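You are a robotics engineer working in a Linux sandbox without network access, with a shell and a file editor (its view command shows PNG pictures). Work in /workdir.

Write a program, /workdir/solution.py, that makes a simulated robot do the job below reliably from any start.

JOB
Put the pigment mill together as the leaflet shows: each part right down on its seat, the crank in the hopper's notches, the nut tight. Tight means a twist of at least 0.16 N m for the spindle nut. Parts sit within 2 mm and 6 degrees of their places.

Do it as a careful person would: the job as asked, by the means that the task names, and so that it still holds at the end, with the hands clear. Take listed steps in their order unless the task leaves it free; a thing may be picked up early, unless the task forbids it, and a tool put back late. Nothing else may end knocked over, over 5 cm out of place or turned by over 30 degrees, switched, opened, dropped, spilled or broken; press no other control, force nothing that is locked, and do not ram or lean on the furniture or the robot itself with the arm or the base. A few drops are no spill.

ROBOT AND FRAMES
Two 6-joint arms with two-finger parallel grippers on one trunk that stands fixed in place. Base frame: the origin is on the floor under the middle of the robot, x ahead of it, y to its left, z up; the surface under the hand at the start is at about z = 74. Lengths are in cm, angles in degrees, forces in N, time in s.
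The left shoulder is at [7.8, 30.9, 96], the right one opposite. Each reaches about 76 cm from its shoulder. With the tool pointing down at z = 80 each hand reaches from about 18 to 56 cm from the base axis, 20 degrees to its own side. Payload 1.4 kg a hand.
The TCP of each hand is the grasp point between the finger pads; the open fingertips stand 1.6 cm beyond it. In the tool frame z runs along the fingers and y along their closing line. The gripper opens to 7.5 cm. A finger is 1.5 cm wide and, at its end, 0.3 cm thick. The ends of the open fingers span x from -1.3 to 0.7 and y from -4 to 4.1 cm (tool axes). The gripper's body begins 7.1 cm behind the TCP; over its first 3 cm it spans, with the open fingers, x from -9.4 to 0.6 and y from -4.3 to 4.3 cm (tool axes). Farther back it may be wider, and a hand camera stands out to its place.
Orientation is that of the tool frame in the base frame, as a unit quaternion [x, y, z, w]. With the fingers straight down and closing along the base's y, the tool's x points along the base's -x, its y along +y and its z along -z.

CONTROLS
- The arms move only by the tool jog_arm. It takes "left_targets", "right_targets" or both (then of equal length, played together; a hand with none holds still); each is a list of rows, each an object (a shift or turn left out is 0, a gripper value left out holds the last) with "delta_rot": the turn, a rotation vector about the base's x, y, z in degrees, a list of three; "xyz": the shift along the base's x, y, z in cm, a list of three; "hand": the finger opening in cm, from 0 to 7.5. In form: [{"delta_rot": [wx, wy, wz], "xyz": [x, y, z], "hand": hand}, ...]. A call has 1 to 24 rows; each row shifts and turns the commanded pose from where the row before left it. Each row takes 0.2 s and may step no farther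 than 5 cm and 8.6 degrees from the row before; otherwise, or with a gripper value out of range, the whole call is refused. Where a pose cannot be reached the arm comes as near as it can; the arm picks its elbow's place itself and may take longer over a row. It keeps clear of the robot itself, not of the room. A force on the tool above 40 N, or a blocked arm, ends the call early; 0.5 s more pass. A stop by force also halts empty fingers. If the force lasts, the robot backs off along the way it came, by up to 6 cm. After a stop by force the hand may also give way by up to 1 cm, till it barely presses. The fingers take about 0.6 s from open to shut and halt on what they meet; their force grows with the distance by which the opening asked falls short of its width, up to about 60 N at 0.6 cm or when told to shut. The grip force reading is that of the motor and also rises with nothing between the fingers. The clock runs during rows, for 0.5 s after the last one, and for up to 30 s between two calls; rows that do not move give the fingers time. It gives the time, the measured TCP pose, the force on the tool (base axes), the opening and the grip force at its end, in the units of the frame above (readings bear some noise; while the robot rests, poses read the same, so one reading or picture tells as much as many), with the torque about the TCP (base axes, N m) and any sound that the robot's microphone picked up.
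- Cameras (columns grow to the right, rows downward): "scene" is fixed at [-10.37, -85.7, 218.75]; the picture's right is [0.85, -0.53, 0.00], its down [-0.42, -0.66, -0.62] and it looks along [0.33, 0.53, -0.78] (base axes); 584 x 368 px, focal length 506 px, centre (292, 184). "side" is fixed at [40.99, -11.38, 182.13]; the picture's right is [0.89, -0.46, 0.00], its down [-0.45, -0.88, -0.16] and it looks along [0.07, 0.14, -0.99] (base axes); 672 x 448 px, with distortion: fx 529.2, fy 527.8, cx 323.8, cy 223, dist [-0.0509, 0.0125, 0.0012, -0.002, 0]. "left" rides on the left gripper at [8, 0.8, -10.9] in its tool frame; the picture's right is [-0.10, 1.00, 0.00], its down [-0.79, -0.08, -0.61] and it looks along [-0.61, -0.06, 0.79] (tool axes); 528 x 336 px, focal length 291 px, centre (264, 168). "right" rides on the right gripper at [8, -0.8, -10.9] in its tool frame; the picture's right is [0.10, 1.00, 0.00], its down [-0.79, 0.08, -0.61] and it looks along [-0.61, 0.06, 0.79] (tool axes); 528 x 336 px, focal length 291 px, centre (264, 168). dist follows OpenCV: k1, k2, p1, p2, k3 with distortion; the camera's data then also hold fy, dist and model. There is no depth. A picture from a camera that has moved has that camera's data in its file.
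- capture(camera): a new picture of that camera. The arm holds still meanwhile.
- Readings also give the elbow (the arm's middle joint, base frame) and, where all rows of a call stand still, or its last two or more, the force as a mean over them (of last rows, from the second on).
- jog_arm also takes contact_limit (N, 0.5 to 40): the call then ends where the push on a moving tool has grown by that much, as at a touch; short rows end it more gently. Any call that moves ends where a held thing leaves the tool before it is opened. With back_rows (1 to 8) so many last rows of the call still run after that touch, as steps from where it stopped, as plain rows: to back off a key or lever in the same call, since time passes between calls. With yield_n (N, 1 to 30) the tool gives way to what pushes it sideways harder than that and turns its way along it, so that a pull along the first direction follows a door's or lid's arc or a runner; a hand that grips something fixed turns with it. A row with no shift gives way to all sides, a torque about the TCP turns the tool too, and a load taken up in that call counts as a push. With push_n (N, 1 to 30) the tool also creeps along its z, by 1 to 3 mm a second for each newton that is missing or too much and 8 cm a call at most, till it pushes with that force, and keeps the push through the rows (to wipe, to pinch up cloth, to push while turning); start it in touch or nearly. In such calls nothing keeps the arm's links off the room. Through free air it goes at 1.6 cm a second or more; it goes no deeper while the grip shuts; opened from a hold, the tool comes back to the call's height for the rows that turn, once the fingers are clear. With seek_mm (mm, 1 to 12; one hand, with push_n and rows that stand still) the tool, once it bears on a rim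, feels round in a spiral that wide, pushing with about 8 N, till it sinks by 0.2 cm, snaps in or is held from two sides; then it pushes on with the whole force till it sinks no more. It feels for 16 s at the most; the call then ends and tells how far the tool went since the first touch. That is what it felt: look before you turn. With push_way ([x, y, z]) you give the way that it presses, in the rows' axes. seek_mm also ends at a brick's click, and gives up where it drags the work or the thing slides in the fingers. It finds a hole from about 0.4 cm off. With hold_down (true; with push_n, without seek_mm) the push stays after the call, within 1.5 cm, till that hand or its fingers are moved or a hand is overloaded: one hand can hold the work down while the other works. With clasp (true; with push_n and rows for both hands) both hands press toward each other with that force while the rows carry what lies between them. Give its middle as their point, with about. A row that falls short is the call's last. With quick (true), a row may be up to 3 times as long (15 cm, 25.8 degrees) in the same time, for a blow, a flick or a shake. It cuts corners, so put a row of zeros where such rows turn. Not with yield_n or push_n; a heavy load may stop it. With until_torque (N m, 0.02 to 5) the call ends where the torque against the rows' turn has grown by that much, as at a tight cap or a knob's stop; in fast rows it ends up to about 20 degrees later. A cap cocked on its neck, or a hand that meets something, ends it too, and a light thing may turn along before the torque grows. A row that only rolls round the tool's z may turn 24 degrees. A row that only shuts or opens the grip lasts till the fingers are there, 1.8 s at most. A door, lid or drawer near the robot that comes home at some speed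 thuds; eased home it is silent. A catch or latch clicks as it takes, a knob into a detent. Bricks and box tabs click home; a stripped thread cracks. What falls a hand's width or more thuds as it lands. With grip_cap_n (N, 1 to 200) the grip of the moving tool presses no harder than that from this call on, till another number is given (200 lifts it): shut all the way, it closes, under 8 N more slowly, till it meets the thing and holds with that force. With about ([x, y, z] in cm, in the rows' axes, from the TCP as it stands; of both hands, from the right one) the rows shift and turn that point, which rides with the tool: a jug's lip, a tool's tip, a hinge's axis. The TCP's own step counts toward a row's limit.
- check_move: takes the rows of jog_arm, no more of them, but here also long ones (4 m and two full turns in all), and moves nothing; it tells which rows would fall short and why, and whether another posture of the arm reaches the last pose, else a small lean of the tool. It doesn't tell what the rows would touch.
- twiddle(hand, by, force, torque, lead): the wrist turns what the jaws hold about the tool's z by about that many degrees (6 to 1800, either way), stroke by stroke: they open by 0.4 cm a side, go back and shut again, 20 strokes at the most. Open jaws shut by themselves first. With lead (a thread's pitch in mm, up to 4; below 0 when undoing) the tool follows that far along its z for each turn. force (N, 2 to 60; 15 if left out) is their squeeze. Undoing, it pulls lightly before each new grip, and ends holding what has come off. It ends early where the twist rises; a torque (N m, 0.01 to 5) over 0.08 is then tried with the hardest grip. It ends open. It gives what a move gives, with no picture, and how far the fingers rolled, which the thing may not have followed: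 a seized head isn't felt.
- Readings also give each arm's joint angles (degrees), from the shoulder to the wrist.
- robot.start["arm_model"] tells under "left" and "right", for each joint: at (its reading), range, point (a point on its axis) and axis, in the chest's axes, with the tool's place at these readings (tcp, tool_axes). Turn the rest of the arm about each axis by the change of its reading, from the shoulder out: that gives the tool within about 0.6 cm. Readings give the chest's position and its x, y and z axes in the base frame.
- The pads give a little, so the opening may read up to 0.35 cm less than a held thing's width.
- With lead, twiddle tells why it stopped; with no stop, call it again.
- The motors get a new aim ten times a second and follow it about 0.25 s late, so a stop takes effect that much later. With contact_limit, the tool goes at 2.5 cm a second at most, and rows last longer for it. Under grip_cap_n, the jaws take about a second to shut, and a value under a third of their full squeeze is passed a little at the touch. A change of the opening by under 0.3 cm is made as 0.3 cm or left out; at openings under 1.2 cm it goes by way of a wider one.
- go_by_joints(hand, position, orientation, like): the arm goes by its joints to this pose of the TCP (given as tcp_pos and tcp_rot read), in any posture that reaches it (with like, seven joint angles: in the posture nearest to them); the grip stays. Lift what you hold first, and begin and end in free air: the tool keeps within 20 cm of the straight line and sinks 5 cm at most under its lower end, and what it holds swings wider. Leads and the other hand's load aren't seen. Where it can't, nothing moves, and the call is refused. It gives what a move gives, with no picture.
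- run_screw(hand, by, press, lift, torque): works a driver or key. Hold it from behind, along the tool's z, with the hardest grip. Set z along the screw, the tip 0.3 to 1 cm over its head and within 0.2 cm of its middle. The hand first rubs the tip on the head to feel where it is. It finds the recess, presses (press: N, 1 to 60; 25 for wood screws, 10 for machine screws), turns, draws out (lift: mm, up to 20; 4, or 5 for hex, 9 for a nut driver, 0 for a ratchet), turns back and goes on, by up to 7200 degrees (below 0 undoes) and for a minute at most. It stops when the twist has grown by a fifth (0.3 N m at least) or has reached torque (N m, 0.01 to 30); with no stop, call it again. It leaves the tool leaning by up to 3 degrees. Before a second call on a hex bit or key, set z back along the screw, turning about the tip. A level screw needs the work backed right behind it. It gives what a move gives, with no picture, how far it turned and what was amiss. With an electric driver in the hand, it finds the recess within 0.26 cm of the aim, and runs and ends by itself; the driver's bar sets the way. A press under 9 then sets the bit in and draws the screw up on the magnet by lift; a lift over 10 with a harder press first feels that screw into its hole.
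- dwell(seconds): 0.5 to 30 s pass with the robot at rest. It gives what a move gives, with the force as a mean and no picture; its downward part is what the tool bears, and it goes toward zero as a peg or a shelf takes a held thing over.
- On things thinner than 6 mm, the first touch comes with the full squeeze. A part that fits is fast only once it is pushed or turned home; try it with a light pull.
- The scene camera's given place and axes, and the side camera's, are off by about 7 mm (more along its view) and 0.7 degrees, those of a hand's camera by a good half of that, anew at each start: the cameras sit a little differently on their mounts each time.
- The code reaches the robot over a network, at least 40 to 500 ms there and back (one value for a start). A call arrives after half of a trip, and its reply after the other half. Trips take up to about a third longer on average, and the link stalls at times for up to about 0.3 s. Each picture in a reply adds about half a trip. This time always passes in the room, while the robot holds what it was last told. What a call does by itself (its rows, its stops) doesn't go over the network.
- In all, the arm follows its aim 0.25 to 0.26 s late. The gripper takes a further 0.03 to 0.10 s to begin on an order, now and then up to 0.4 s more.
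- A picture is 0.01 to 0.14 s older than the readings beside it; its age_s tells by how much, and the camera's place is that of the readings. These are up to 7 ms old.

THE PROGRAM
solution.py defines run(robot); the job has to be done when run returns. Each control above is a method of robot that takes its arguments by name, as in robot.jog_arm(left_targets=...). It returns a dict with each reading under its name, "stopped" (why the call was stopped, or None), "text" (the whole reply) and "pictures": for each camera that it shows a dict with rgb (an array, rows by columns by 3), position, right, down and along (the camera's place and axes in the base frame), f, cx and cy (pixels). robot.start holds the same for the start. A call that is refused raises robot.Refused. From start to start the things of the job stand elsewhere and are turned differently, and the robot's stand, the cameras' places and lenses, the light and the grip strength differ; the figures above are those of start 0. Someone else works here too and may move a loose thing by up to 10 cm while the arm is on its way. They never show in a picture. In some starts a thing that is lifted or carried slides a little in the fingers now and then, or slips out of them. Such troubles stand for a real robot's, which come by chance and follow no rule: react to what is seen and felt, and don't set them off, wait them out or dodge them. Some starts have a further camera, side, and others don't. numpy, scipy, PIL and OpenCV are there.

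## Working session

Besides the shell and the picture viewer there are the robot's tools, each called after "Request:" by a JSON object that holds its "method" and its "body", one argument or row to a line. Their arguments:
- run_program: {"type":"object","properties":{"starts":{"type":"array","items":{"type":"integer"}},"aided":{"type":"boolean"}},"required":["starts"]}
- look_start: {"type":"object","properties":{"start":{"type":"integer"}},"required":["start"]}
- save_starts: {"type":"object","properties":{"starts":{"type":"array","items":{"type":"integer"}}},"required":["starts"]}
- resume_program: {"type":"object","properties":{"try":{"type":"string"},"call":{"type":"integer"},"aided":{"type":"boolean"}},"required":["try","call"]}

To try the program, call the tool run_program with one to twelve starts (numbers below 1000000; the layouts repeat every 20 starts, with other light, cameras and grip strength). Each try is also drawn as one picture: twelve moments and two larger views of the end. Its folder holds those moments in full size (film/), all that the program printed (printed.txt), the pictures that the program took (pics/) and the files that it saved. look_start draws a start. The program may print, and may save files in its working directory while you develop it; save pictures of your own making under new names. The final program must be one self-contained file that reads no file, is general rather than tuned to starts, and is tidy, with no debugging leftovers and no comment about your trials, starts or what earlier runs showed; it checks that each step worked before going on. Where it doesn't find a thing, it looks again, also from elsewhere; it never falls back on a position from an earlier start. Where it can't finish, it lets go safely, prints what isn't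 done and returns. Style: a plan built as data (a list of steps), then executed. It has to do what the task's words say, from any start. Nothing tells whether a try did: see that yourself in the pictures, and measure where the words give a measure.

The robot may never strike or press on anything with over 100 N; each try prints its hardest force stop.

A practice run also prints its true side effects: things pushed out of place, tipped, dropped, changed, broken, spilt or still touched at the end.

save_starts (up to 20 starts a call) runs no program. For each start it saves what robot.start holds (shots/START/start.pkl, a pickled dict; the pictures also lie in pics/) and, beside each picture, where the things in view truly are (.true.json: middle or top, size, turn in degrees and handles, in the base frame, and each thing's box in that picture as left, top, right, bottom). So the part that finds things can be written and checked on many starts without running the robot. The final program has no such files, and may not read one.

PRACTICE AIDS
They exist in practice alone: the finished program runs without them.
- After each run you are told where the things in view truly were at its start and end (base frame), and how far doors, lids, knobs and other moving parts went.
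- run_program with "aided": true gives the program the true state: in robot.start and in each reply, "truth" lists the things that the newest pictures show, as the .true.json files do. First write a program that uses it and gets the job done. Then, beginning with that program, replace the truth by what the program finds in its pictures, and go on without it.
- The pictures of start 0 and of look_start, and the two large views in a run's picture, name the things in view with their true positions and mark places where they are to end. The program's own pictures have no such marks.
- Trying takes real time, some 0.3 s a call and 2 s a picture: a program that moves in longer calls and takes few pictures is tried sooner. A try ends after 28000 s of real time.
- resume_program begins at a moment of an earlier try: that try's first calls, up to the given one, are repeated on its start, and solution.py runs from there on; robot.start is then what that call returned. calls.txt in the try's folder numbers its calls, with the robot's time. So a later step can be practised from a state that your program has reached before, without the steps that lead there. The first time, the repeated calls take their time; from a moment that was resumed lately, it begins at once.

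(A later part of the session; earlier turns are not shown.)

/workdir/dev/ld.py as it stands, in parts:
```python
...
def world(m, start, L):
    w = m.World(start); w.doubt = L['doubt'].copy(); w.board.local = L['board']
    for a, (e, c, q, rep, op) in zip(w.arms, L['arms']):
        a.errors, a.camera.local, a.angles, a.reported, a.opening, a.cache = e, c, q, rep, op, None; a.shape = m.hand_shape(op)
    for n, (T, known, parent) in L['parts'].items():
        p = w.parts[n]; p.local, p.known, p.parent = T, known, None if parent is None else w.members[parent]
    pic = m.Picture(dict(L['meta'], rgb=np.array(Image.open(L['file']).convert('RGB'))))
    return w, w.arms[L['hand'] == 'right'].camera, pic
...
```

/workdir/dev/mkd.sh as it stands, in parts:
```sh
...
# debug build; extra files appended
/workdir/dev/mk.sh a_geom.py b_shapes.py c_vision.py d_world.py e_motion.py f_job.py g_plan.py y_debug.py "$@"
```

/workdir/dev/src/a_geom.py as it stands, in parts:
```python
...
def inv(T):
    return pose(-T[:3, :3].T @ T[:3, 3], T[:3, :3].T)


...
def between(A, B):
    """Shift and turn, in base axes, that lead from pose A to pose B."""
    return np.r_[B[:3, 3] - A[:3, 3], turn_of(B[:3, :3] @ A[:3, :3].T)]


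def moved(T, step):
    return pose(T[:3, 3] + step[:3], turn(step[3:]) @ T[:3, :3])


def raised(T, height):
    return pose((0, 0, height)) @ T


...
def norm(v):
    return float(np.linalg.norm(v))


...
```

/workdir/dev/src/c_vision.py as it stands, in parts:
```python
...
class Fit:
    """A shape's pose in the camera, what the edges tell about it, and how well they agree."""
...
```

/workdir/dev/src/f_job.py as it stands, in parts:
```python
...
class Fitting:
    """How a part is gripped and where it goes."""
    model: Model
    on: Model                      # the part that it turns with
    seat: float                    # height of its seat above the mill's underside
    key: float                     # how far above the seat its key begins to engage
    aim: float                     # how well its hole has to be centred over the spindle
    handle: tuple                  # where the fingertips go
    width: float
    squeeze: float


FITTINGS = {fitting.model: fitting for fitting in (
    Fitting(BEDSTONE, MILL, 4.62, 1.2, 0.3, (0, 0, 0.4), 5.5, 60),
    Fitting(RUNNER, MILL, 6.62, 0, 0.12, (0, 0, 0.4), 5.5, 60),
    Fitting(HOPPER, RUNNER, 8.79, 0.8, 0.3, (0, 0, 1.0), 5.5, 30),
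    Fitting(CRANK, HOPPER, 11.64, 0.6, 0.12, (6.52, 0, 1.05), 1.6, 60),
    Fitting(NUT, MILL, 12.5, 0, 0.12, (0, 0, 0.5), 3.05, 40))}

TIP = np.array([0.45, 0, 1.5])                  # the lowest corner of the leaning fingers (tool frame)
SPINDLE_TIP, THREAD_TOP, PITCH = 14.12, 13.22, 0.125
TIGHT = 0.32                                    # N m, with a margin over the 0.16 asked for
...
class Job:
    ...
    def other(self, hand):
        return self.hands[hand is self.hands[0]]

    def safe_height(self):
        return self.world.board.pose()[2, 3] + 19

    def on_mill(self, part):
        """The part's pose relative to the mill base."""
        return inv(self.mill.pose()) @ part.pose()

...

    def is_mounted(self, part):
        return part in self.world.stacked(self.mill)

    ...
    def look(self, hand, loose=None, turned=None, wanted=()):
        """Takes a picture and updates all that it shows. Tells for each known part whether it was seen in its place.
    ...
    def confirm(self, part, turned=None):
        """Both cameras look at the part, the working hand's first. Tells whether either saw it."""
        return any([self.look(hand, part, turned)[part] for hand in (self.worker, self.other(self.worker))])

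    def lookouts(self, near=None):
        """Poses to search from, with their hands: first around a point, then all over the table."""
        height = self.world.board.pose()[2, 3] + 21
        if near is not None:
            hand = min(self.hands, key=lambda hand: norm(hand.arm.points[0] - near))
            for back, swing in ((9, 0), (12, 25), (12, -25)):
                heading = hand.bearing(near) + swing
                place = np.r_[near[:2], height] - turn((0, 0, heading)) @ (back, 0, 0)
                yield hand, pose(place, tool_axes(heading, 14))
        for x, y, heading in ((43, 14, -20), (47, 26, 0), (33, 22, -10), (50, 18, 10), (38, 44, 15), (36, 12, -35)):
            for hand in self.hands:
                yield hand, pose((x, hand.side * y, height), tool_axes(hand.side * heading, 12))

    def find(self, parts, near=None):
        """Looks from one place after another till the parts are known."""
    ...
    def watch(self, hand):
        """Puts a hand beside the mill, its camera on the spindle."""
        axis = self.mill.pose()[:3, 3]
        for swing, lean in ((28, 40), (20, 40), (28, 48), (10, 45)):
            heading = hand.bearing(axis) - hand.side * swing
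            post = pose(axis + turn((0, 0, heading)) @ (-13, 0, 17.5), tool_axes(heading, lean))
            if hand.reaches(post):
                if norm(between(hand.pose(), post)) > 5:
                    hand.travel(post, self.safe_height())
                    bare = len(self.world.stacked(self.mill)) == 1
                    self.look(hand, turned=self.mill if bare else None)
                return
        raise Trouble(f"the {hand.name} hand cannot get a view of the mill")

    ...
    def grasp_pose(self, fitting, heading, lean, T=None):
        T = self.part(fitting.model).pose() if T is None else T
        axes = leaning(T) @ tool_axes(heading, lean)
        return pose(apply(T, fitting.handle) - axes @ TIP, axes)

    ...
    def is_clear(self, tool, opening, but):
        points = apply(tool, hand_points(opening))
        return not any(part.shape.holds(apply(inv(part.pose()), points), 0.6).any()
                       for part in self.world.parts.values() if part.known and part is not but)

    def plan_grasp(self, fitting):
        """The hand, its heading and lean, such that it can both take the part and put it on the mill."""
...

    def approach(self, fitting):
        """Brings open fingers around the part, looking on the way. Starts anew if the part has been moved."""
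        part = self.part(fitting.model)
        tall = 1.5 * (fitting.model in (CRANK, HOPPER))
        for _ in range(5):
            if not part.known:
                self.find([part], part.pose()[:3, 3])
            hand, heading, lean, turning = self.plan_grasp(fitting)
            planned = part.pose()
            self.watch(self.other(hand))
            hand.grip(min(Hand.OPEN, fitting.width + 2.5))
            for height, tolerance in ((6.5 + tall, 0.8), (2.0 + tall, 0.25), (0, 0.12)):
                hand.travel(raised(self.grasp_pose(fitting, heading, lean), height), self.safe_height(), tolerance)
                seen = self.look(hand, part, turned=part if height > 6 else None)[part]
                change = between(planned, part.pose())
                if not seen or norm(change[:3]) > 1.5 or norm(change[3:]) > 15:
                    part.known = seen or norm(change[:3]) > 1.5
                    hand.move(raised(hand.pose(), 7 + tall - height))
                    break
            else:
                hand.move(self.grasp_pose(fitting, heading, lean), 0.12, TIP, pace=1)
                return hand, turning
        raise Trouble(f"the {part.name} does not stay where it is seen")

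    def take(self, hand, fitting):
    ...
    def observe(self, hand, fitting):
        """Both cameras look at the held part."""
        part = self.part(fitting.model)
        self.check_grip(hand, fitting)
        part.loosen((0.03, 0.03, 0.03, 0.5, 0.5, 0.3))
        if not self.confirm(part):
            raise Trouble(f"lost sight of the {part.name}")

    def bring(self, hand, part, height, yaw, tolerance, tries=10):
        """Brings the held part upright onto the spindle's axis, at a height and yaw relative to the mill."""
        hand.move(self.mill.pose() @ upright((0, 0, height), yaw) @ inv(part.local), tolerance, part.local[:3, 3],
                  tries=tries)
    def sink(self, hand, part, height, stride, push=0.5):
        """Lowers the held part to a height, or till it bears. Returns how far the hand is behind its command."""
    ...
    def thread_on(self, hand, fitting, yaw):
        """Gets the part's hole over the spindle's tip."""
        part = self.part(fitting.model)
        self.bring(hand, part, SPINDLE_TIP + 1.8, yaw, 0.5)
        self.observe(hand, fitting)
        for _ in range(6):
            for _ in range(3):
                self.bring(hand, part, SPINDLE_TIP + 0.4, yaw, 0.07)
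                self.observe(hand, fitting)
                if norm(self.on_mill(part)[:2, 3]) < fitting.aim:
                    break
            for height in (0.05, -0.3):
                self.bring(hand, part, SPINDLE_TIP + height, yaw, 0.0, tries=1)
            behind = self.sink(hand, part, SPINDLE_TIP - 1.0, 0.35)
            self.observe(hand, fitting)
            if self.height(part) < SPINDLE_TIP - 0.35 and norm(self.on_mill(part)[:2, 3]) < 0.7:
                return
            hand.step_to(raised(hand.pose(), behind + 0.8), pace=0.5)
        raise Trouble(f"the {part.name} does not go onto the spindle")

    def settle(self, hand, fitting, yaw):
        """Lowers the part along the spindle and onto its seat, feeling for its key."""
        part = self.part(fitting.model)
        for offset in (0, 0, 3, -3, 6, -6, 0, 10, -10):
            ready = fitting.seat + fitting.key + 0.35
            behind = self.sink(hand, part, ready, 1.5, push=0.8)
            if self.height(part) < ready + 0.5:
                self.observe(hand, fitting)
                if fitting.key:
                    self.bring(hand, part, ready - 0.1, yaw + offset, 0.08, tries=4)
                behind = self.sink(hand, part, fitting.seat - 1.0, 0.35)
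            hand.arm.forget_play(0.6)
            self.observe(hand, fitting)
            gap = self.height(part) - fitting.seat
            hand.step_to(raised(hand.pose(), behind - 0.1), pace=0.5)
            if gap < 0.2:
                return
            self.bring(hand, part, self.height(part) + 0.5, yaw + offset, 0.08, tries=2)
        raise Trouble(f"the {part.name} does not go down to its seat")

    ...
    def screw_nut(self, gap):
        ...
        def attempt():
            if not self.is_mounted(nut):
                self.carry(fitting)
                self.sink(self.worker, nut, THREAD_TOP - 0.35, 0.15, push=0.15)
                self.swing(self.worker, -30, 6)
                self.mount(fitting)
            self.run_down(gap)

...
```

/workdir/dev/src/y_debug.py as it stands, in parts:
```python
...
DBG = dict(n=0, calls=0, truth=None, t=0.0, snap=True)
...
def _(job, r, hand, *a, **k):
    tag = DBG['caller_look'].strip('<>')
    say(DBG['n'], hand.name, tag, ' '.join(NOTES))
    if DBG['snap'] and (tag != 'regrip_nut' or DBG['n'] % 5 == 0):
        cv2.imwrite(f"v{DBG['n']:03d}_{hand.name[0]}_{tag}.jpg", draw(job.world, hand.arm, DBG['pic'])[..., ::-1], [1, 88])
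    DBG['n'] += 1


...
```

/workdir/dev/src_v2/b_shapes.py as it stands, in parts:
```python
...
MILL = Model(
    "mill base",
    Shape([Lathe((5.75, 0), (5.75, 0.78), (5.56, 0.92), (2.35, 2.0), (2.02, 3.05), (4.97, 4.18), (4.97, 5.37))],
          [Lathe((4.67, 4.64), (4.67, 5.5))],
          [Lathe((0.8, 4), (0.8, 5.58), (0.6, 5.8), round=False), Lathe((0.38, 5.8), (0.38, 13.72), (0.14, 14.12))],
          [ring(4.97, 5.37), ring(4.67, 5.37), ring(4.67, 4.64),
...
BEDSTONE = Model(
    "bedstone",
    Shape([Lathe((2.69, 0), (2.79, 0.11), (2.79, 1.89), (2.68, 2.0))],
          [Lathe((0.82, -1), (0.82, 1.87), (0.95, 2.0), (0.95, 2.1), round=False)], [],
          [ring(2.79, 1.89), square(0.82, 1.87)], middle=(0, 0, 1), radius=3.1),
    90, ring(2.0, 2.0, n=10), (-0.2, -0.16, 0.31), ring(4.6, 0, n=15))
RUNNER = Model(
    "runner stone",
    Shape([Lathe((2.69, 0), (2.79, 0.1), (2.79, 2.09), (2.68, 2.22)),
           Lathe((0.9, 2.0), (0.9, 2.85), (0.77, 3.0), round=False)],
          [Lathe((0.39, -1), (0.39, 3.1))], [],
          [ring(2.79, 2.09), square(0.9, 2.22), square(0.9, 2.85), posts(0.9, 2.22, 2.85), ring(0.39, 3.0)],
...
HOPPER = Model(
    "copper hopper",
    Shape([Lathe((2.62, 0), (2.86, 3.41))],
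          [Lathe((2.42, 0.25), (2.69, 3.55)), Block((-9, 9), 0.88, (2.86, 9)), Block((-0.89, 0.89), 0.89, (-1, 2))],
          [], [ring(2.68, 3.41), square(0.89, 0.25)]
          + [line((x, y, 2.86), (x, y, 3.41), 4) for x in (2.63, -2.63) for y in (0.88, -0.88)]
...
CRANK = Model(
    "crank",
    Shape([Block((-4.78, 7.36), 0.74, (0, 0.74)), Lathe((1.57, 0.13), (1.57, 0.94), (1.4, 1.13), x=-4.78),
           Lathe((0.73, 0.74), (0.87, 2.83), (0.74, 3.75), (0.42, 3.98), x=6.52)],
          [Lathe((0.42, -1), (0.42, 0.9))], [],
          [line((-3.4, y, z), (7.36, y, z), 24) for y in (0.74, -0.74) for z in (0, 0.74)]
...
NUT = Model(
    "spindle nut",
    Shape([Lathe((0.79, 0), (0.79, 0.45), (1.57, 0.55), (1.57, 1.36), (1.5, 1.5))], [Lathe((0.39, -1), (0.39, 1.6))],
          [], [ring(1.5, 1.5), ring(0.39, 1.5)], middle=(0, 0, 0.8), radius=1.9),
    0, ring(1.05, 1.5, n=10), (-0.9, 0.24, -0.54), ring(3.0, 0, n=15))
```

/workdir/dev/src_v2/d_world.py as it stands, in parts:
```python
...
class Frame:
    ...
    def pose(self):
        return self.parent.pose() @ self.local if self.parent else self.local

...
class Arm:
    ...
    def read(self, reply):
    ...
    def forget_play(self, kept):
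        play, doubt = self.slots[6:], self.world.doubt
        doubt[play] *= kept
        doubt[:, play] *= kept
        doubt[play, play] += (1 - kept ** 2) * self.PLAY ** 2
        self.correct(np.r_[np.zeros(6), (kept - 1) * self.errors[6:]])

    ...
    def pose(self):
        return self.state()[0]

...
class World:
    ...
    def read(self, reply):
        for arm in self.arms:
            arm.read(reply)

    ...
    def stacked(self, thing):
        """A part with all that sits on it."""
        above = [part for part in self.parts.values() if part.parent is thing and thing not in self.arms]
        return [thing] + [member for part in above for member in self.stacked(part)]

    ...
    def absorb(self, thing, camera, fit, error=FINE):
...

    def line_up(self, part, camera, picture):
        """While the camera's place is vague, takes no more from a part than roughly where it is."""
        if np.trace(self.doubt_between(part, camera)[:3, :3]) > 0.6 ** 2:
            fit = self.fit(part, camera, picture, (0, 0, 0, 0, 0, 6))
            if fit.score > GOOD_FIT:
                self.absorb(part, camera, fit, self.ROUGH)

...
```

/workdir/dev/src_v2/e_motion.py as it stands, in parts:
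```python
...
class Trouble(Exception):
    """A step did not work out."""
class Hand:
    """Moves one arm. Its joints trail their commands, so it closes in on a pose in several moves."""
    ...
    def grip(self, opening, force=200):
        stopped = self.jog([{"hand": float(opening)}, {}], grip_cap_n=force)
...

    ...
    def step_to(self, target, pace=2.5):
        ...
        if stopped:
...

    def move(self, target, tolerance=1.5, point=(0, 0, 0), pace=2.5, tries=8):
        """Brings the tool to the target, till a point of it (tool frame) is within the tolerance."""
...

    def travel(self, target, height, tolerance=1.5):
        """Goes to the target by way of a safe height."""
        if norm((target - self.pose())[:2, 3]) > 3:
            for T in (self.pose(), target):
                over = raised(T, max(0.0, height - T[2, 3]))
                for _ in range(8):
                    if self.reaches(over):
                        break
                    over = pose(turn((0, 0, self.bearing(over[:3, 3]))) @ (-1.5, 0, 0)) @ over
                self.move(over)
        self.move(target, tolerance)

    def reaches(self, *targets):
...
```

```bash
cd /workdir/dev; cp -r src src_v3; python3 - <<'EOF'
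import re
def sub(f, a, b):
    s = open('src/' + f).read(); assert s.count(a) == 1, (f, a, s.count(a)); open('src/' + f, 'w').write(s.replace(a, b))

sub('e_motion.py', '''    def travel(self, target, height, tolerance=1.5):''', '''    def travel(self, target, height, tolerance=1.5):''')

sub('f_job.py', '''    squeeze: float


FITTINGS = {fitting.model: fitting for fitting in (
    Fitting(BEDSTONE, MILL, 4.62, 1.2, 0.3, (0, 0, 0.4), 5.5, 60),
    Fitting(RUNNER, MILL, 6.62, 0, 0.12, (0, 0, 0.4), 5.5, 60),
    Fitting(HOPPER, RUNNER, 8.79, 0.8, 0.3, (0, 0, 1.0), 5.5, 30),
    Fitting(CRANK, HOPPER, 11.64, 0.6, 0.12, (6.52, 0, 1.05), 1.6, 60),
    Fitting(NUT, MILL, 12.5, 0, 0.12, (0, 0, 0.5), 3.05, 40))}
''', '''    squeeze: float
    push: float                    # how far the hand may be commanded beyond the seat


SNUG, WIDE = 0.12, 0.3
FITTINGS = {fitting.model: fitting for fitting in (
    Fitting(BEDSTONE, MILL, 4.62, 1.2, WIDE, (0, 0, 0.5), 5.5, 60, 0.8),
    Fitting(RUNNER, MILL, 6.62, 0, SNUG, (0, 0, 0.5), 5.5, 60, 0.5),
    Fitting(HOPPER, RUNNER, 8.79, 0.8, WIDE, (0, 0, 1.0), 5.5, 45, 0.5),
    Fitting(CRANK, HOPPER, 11.64, 0.6, SNUG, (6.52, 0, 1.2), 1.6, 60, 0.5),
    Fitting(NUT, MILL, 12.5, 0, SNUG, (0, 0, 0.5), 3.05, 40, 0.15))}
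''')

sub('f_job.py', '''                if norm(between(hand.pose(), post)) > 5:
                    hand.travel(post, self.safe_height())
                    bare = len(self.world.stacked(self.mill)) == 1
                    self.look(hand, turned=self.mill if bare else None)
                return
''', '''                if norm(between(hand.pose(), post)) > 5:
                    hand.travel(post, self.safe_height())
                top = self.world.stacked(self.mill)[-1]
                self.look(hand, turned=top if top.model in (MILL, RUNNER, HOPPER) else None)
                return
''')

sub('f_job.py', '''    def approach(self, fitting):
        """Brings open fingers around the part, looking on the way. Starts anew if the part has been moved."""
        part = self.part(fitting.model)
        tall = 1.5 * (fitting.model in (CRANK, HOPPER))
        for _ in range(5):
            if not part.known:
                self.find([part], part.pose()[:3, 3])
            hand, heading, lean, turning = self.plan_grasp(fitting)
            planned = part.pose()
            self.watch(self.other(hand))
            hand.grip(min(Hand.OPEN, fitting.width + 2.5))
            for height, tolerance in ((6.5 + tall, 0.8), (2.0 + tall, 0.25), (0, 0.12)):
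                hand.travel(raised(self.grasp_pose(fitting, heading, lean), height), self.safe_height(), tolerance)
                seen = self.look(hand, part, turned=part if height > 6 else None)[part]
                change = between(planned, part.pose())
                if not seen or norm(change[:3]) > 1.5 or norm(change[3:]) > 15:
                    part.known = seen or norm(change[:3]) > 1.5
                    hand.move(raised(hand.pose(), 7 + tall - height))
                    break
            else:
                hand.move(self.grasp_pose(fitting, heading, lean), 0.12, TIP, pace=1)
                return hand, turning
        raise Trouble(f"the {part.name} does not stay where it is seen")
''', '''    def overview(self, hand, fitting, heading, lean):
        """A pose over the part from which the hand's camera looks down on it as steeply as it can."""
        for steep in (20, 28, lean):
            view = self.grasp_pose(fitting, heading, steep) @ pose((0, 0, -6 - (steep - 20) / 10))
            if hand.reaches(view) and self.is_clear(view, Hand.OPEN, self.part(fitting.model)):
                return view
        return raised(self.grasp_pose(fitting, heading, lean), 7)

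    def approach(self, fitting):
        """Brings open fingers around the part, looking on the way. Starts anew if the part has been moved."""
        part = self.part(fitting.model)
        above = 3.5 if fitting.model in (CRANK, HOPPER) else 2.2

        def stays(turned=None):
            seen, change = self.look(hand, part, turned)[part], between(planned, part.pose())
            part.known = seen or norm(change[:3]) > 1.5
            return seen and norm(change[:3]) < 1.5 and norm(change[3:]) < 15

        def stays_at(height, tolerance, pace):
            hand.move(raised(self.grasp_pose(fitting, heading, lean), height), tolerance, TIP, pace)
            return stays()

        for _ in range(6):
            if not part.known:
                self.find([part], part.pose()[:3, 3])
            hand, heading, lean, turning = self.plan_grasp(fitting)
            planned = part.pose()
            self.watch(self.other(hand))
            hand.grip(min(Hand.OPEN, fitting.width + 2.5))
            hand.travel(self.overview(hand, fitting, heading, lean), self.safe_height(), 0.8)
            if stays(turned=part) and stays_at(above, 0.25, 1.5) and stays_at(0.3, 0.15, 0.6):
                hand.move(self.grasp_pose(fitting, heading, lean), 0.12, TIP, pace=0.3)
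                return hand, turning
            hand.move(raised(hand.pose(), max(0.0, planned[2, 3] + 10 - hand.pose()[2, 3])))
        raise Trouble(f"the {part.name} does not stay where it is seen")
''')

sub('f_job.py', '''        if not self.confirm(part):
            raise Trouble(f"lost sight of the {part.name}")

    def bring(''', '''        if not self.confirm(part):
            raise Trouble(f"lost sight of the {part.name}")
        if fitting.aim == SNUG and self.height(part) < SPINDLE_TIP - 1.3:
            self.world.centre(part, self.mill)

    def bring(''')

sub('f_job.py', '''                behind = self.sink(hand, part, fitting.seat - 1.0, 0.35)
            hand.arm.forget_play(0.6)
            self.observe(hand, fitting)
            gap = self.height(part) - fitting.seat
            hand.step_to(raised(hand.pose(), behind - 0.1), pace=0.5)
            if gap < 0.2:
                return
''', '''                behind = self.sink(hand, part, fitting.seat - 1.0, 0.35, fitting.push)
            hand.arm.forget_play(0.6)
            self.observe(hand, fitting)
            gap = self.height(part) - fitting.seat
            hand.step_to(raised(hand.pose(), behind), pace=0.5)
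            if gap < 0.3:
                return
''')
sub('f_job.py', "THREAD_TOP - 0.35, 0.15, push=0.15)", "THREAD_TOP - 0.35, 0.15, fitting.push)")
sub('f_job.py', '''            for hand in self.hands:
                self.watch(hand)
                self.look(hand, turned=self.part(RUNNER))
''', '''            for hand in self.hands:
                self.watch(hand)
                self.look(hand, turned=self.part(RUNNER))
''')

sub('d_world.py', '''    def line_up(self''', '''    def centre(self, part, base):
        """Takes in that a part is on the axis of another."""
        T = inv(base.pose()) @ part.pose()
        T[:2, 3] = 0
        self.absorb(part, base, Fit(T, np.diag([2e3, 2e3, 0, 0, 0, 0]), np.zeros(6)))

    def line_up(self''')
EOF
grep -n "def watch" -A16 src/f_job.py
```

```text
133:    def watch(self, hand):
134-        """Puts a hand beside the mill, its camera on the spindle."""
135-        axis = self.mill.pose()[:3, 3]
136-        for swing, lean in ((28, 40), (20, 40), (28, 48), (10, 45)):
137-            heading = hand.bearing(axis) - hand.side * swing
138-            post = pose(axis + turn((0, 0, heading)) @ (-13, 0, 17.5), tool_axes(heading, lean))
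139-            if hand.reaches(post):
140-                if norm(between(hand.pose(), post)) > 5:
141-                    hand.travel(post, self.safe_height())
142-                top = self.world.stacked(self.mill)[-1]
143-                self.look(hand, turned=top if top.model in (MILL, RUNNER, HOPPER) else None)
144-                return
145-        raise Trouble(f"the {hand.name} hand cannot get a view of the mill")
146-
147-    # ------------------------------------------------------------ picking up
148-
149-    def grasp_pose(self, fitting, heading, lean, T=None):
```

```bash
cd /workdir/dev; python3 - <<'EOF'
def sub(f, a, b):
    s = open('src/' + f).read(); assert s.count(a) == 1, (f, a, s.count(a)); open('src/' + f, 'w').write(s.replace(a, b))
sub('f_job.py', '''        if fitting.aim == SNUG and self.height(part) < SPINDLE_TIP - 1.3:''', '''        if fitting.aim == SNUG and self.is_on_spindle(part, 1.3):''')
sub('f_job.py', '''            if self.height(part) < SPINDLE_TIP - 0.35 and norm(self.on_mill(part)[:2, 3]) < 0.7:''', '''            if self.is_on_spindle(part, 0.35):''')
sub('f_job.py', '''    def is_mounted(self, part):''', '''    def is_on_spindle(self, part, depth):
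        return self.height(part) < SPINDLE_TIP - depth and norm(self.on_mill(part)[:2, 3]) < 0.7

    def is_mounted(self, part):''')
sub('y_debug.py', "tag = DBG['caller_look'].strip('<>')", "tag = DBG['caller_look'].strip('<>').replace('stays', 'approach')")
EOF
./mkd.sh
```

```text
1655 solution.py
```

Request:
{"method": "run_program", "body": {
  "starts": [21,22,25,26,32,33,34,35,36,37,38,39],
  "aided": true
}}

```text
start 21: the program ran to its end; ended at 873 s after 678 calls; force stops 0; side effects: none; picture: runs/016_start21/film.png
truly, at the start (base frame, cm): bedstone middle [52.0, 15.0, 76.3], turned -70.0 degrees; runner stone middle [52.0, -18.5, 76.8], turned -55.0 degrees; copper hopper middle [52.8, 25.5, 77.0], turned -30.0 degrees; crank middle [59.8, -29.0, 78.1], turned -90.0 degrees; spindle nut middle [51.4, -29.0, 76.0], turned -90.0 degrees; mill base middle [54.4, -2.0, 82.3], turned -90.0 degrees; kit board middle [57.8, -2.0, 75.0], turned -90.0 degrees
truly, at the end (base frame, cm): bedstone middle [54.6, -1.9, 80.9], turned -90.0 degrees; runner stone middle [54.6, -2.0, 83.4], turned -91.0 degrees; copper hopper middle [54.6, -2.0, 85.8], turned -92.0 degrees; crank middle [54.5, -2.4, 88.9], turned -90.0 degrees; spindle nut middle [54.5, -2.0, 88.5], turned -79.0 degrees; mill base middle [54.5, -2.0, 82.3], turned -91.0 degrees; kit board middle [57.8, -2.0, 75.0], turned -90.0 degrees
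The mill is put together.

start 22: the program ran to its end; ended at 631 s after 420 calls; force stops 0; side effects: none; picture: runs/016_start22/film.png
truly, at the start (base frame, cm): bedstone middle [52.0, 15.0, 76.3], turned -70.0 degrees; runner stone middle [52.0, -18.5, 76.8], turned -55.0 degrees; copper hopper middle [52.8, 25.5, 77.0], turned -30.0 degrees; crank middle [59.8, -29.0, 78.1], turned -90.0 degrees; spindle nut middle [51.4, -29.0, 76.0], turned -90.0 degrees
truly, at the end (base frame, cm): bedstone middle [54.5, -2.0, 80.9], turned -88.0 degrees; runner stone middle [54.5, -2.0, 83.4], turned -89.0 degrees; copper hopper middle [54.9, -2.3, 86.3], turned -97.0 degrees; crank middle [59.8, -29.0, 78.1], turned -90.0 degrees; spindle nut middle [51.4, -29.0, 76.0], turned -90.0 degrees; mill base middle [54.5, -2.0, 82.3], turned -90.0 degrees; kit board middle [57.8, -2.0, 75.0], turned -90.0 degrees
Trouble with the copper hopper: the copper hopper is not on its seat.
Trouble with the copper hopper: cannot find the copper hopper.
Trouble with the copper hopper: no way to grip the copper hopper.
Trouble with the copper hopper: cannot find the copper hopper.
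Trouble with the copper hopper: cannot find the copper hopper.
Trouble with the copper hopper: cannot find the copper hopper.
Trouble with the copper hopper: cannot find the copper hopper.
Stopped: gave up on the copper hopper. Not done: seat the hopper on the runner's square; lay the crank in the hopper's notches; screw the nut onto the spindle; turn the crank as the leaflet shows it; tighten the nut; check that all parts sit right.

start 25: the program ran to its end; ended at 998 s after 611 calls; force stops 0; side effects: none; picture: runs/016_start25/film.png
truly, at the start (base frame, cm): bedstone middle [52.0, 15.0, 76.3], turned -70.0 degrees; runner stone middle [52.0, -18.5, 76.8], turned -55.0 degrees; copper hopper middle [52.8, 25.5, 77.0], turned -30.0 degrees; crank middle [59.8, -29.0, 78.1], turned -90.0 degrees; spindle nut middle [51.4, -29.0, 76.0], turned -90.0 degrees
truly, at the end (base frame, cm): bedstone middle [54.6, -2.0, 80.9], turned -90.0 degrees; runner stone middle [54.6, -2.0, 83.4], turned -91.0 degrees; copper hopper middle [54.6, -2.0, 85.8], turned -90.0 degrees; crank middle [54.6, -2.4, 88.9], turned -88.0 degrees; spindle nut middle [54.6, -1.9, 88.5], turned -73.0 degrees; mill base middle [54.6, -1.9, 82.3], turned -91.0 degrees; kit board middle [57.8, -2.0, 75.0], turned -90.0 degrees
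The mill is put together.

start 26: the program ran to its end; ended at 909 s after 722 calls; force stops 0; side effects: none; picture: runs/016_start26/film.png
truly, at the start (base frame, cm): bedstone middle [52.0, 15.0, 76.3], turned -70.0 degrees; runner stone middle [52.0, -18.5, 76.8], turned -55.0 degrees; copper hopper middle [52.8, 25.5, 77.0], turned -30.0 degrees; crank middle [59.8, -29.0, 78.1], turned -90.0 degrees; spindle nut middle [51.4, -29.0, 76.0], turned -90.0 degrees
truly, at the end (base frame, cm): bedstone middle [54.5, -2.0, 80.9], turned -91.0 degrees; runner stone middle [54.6, -2.0, 83.4], turned -90.0 degrees; copper hopper middle [54.6, -2.0, 85.8], turned -88.0 degrees; crank middle [54.5, -2.4, 88.9], turned -88.0 degrees; spindle nut middle [54.5, -2.0, 88.5], turned -80.0 degrees; mill base middle [54.5, -2.0, 82.3], turned -91.0 degrees; kit board middle [57.8, -2.0, 75.0], turned -90.0 degrees
Trouble with the copper hopper: lost sight of the copper hopper.
Trouble with the crank: the right hand was stopped: stopped in row 2 (right hand): the held thing left the tool; the commanded pose is now the measured one.
The mill is put together.

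start 32: the program ran to its end; ended at 789 s after 604 calls; force stops 0; side effects: none; picture: runs/016_start32/film.png
truly, at the start (base frame, cm): bedstone middle [52.0, 15.0, 76.3], turned -70.0 degrees; runner stone middle [52.0, -18.5, 76.8], turned -55.0 degrees; copper hopper middle [52.8, 25.5, 77.0], turned -30.0 degrees; crank middle [59.8, -29.0, 78.1], turned -90.0 degrees; spindle nut middle [51.4, -29.0, 76.0], turned -90.0 degrees
truly, at the end (base frame, cm): bedstone middle [54.5, -2.0, 80.9], turned -91.0 degrees; runner stone middle [54.6, -2.0, 83.4], turned -92.0 degrees; copper hopper middle [54.5, -2.0, 85.8], turned -92.0 degrees; crank middle [54.5, -2.4, 88.9], turned -91.0 degrees; spindle nut middle [54.5, -2.0, 88.5], turned -78.0 degrees; mill base middle [54.5, -2.0, 82.3], turned -91.0 degrees; kit board middle [57.8, -2.0, 75.0], turned -90.0 degrees
The mill is put together.

start 33: the program ran to its end; ended at 989 s after 705 calls; force stops 0; side effects: none; picture: runs/016_start33/film.png
truly, at the start (base frame, cm): bedstone middle [52.0, 15.0, 76.3], turned -70.0 degrees; runner stone middle [52.0, -18.5, 76.8], turned -55.0 degrees; copper hopper middle [52.8, 25.5, 77.0], turned -30.0 degrees; crank middle [59.8, -29.0, 78.1], turned -90.0 degrees; spindle nut middle [51.4, -29.0, 76.0], turned -90.0 degrees; mill base middle [54.4, -2.0, 82.3], turned -90.0 degrees; kit board middle [57.8, -2.0, 75.0], turned -90.0 degrees
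truly, at the end (base frame, cm): bedstone middle [54.5, -2.0, 80.9], turned -92.0 degrees; runner stone middle [54.6, -2.0, 83.4], turned -90.0 degrees; copper hopper middle [54.6, -2.0, 85.8], turned -89.0 degrees; crank middle [54.5, -2.4, 88.9], turned -88.0 degrees; spindle nut middle [54.5, -2.0, 88.5], turned -80.0 degrees; mill base middle [54.5, -2.0, 82.3], turned -91.0 degrees; kit board middle [57.8, -2.0, 75.0], turned -90.0 degrees
Trouble with the copper hopper: lost sight of the copper hopper.
The mill is put together.

start 34: the program ran to its end; ended at 807 s after 633 calls; force stops 0; side effects: none; picture: runs/016_start34/film.png
truly, at the start (base frame, cm): bedstone middle [52.0, 15.0, 76.3], turned -70.0 degrees; runner stone middle [52.0, -18.5, 76.8], turned -55.0 degrees; copper hopper middle [52.8, 25.5, 77.0], turned -30.0 degrees; crank middle [59.8, -29.0, 78.1], turned -90.0 degrees; spindle nut middle [51.4, -29.0, 76.0], turned -90.0 degrees
truly, at the end (base frame, cm): bedstone middle [54.5, -2.0, 80.9], turned -91.0 degrees; runner stone middle [54.5, -2.0, 83.4], turned -89.0 degrees; copper hopper middle [54.5, -2.0, 85.8], turned -88.0 degrees; crank middle [54.4, -2.4, 88.9], turned -89.0 degrees; spindle nut middle [54.4, -2.0, 88.5], turned -81.0 degrees; mill base middle [54.5, -2.0, 82.3], turned -91.0 degrees; kit board middle [57.8, -2.0, 75.0], turned -90.0 degrees
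The mill is put together.

start 35: the program ran to its end; ended at 820 s after 586 calls; force stops 0; side effects: none; picture: runs/016_start35/film.png
truly, at the start (base frame, cm): bedstone middle [52.0, 15.0, 76.3], turned -70.0 degrees; runner stone middle [52.0, -18.5, 76.8], turned -55.0 degrees; copper hopper middle [52.8, 25.5, 77.0], turned -30.0 degrees; crank middle [59.8, -29.0, 78.1], turned -90.0 degrees; spindle nut middle [51.4, -29.0, 76.0], turned -90.0 degrees
truly, at the end (base frame, cm): bedstone middle [54.6, -1.9, 80.9], turned -91.0 degrees; runner stone middle [54.6, -2.0, 83.4], turned -90.0 degrees; copper hopper middle [54.7, -2.0, 85.8], turned -90.0 degrees; crank middle [54.6, -2.4, 88.9], turned -90.0 degrees; spindle nut middle [54.6, -1.9, 88.5], turned -81.0 degrees; mill base middle [54.6, -1.9, 82.3], turned -91.0 degrees; kit board middle [57.8, -2.0, 75.0], turned -90.0 degrees
The mill is put together.

start 36: the program ran to its end; ended at 921 s after 621 calls; force stops 0; side effects: none; picture: runs/016_start36/film.png
truly, at the start (base frame, cm): bedstone middle [52.0, 15.0, 76.3], turned -70.0 degrees; runner stone middle [52.0, -18.5, 76.8], turned -55.0 degrees; copper hopper middle [52.8, 25.5, 77.0], turned -30.0 degrees; crank middle [59.8, -29.0, 78.1], turned -90.0 degrees; spindle nut middle [51.4, -29.0, 76.0], turned -90.0 degrees
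truly, at the end (base frame, cm): bedstone middle [54.6, -2.0, 80.9], turned -90.0 degrees; runner stone middle [54.6, -2.0, 83.4], turned -87.0 degrees; copper hopper middle [54.5, -2.0, 85.8], turned -87.0 degrees; crank middle [54.5, -2.4, 88.9], turned -89.0 degrees; spindle nut middle [54.6, -1.9, 88.5], turned -82.0 degrees; mill base middle [54.6, -1.9, 82.3], turned -91.0 degrees; kit board middle [57.8, -2.0, 75.0], turned -90.0 degrees
The mill is put together.

start 37: the program ran to its end; ended at 807 s after 586 calls; force stops 0; side effects: none; picture: runs/016_start37/film.png
truly, at the start (base frame, cm): bedstone middle [52.0, 15.0, 76.3], turned -70.0 degrees; runner stone middle [52.0, -18.5, 76.8], turned -55.0 degrees; copper hopper middle [52.8, 25.5, 77.0], turned -30.0 degrees; crank middle [59.8, -29.0, 78.1], turned -90.0 degrees; spindle nut middle [51.4, -29.0, 76.0], turned -90.0 degrees
truly, at the end (base frame, cm): bedstone middle [54.5, -2.0, 80.9], turned -92.0 degrees; runner stone middle [54.5, -2.0, 83.4], turned -91.0 degrees; copper hopper middle [54.5, -2.0, 85.8], turned -90.0 degrees; crank middle [54.5, -2.4, 88.9], turned -90.0 degrees; spindle nut middle [54.4, -2.0, 88.5], turned -80.0 degrees; mill base middle [54.4, -2.0, 82.3], turned -91.0 degrees; kit board middle [57.8, -2.0, 75.0], turned -90.0 degrees
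The mill is put together.

start 38: the program ran to its end; ended at 754 s after 608 calls; force stops 0; side effects: none; picture: runs/016_start38/film.png
truly, at the start (base frame, cm): bedstone middle [52.0, 15.0, 76.3], turned -70.0 degrees; runner stone middle [52.0, -18.5, 76.8], turned -55.0 degrees; copper hopper middle [52.8, 25.5, 77.0], turned -30.0 degrees; crank middle [59.8, -29.0, 78.1], turned -90.0 degrees; spindle nut middle [51.4, -29.0, 76.0], turned -90.0 degrees; mill base middle [54.4, -2.0, 82.3], turned -90.0 degrees; kit board middle [57.8, -2.0, 75.0], turned -90.0 degrees
truly, at the end (base frame, cm): bedstone middle [54.5, -2.0, 80.9], turned -91.0 degrees; runner stone middle [54.6, -2.0, 83.4], turned -90.0 degrees; copper hopper middle [54.5, -2.0, 85.8], turned -91.0 degrees; crank middle [54.6, -2.4, 88.9], turned -90.0 degrees; spindle nut middle [54.5, -1.9, 88.5], turned -82.0 degrees; mill base middle [54.5, -1.9, 82.3], turned -91.0 degrees; kit board middle [57.8, -2.0, 75.0], turned -90.0 degrees
Trouble with the runner stone: the right hand was stopped: stopped in row 5 (right hand): the held thing left the tool; the commanded pose is now the measured one.
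The mill is put together.

start 39: the program ran to its end; ended at 871 s after 622 calls; force stops 0; side effects: none; picture: runs/016_start39/film.png
truly, at the start (base frame, cm): bedstone middle [52.0, 15.0, 76.3], turned -70.0 degrees; runner stone middle [52.0, -18.5, 76.8], turned -55.0 degrees; copper hopper middle [52.8, 25.5, 77.0], turned -30.0 degrees; crank middle [59.8, -29.0, 78.1], turned -90.0 degrees; spindle nut middle [51.4, -29.0, 76.0], turned -90.0 degrees
truly, at the end (base frame, cm): bedstone middle [54.6, -1.9, 80.9], turned -89.0 degrees; runner stone middle [54.6, -2.0, 83.4], turned -88.0 degrees; copper hopper middle [54.6, -2.0, 85.8], turned -89.0 degrees; crank middle [54.6, -2.4, 88.9], turned -88.0 degrees; spindle nut middle [54.5, -1.9, 88.5], turned -82.0 degrees; mill base middle [54.5, -1.9, 82.3], turned -91.0 degrees; kit board middle [57.8, -2.0, 75.0], turned -90.0 degrees
The mill is put together.
```

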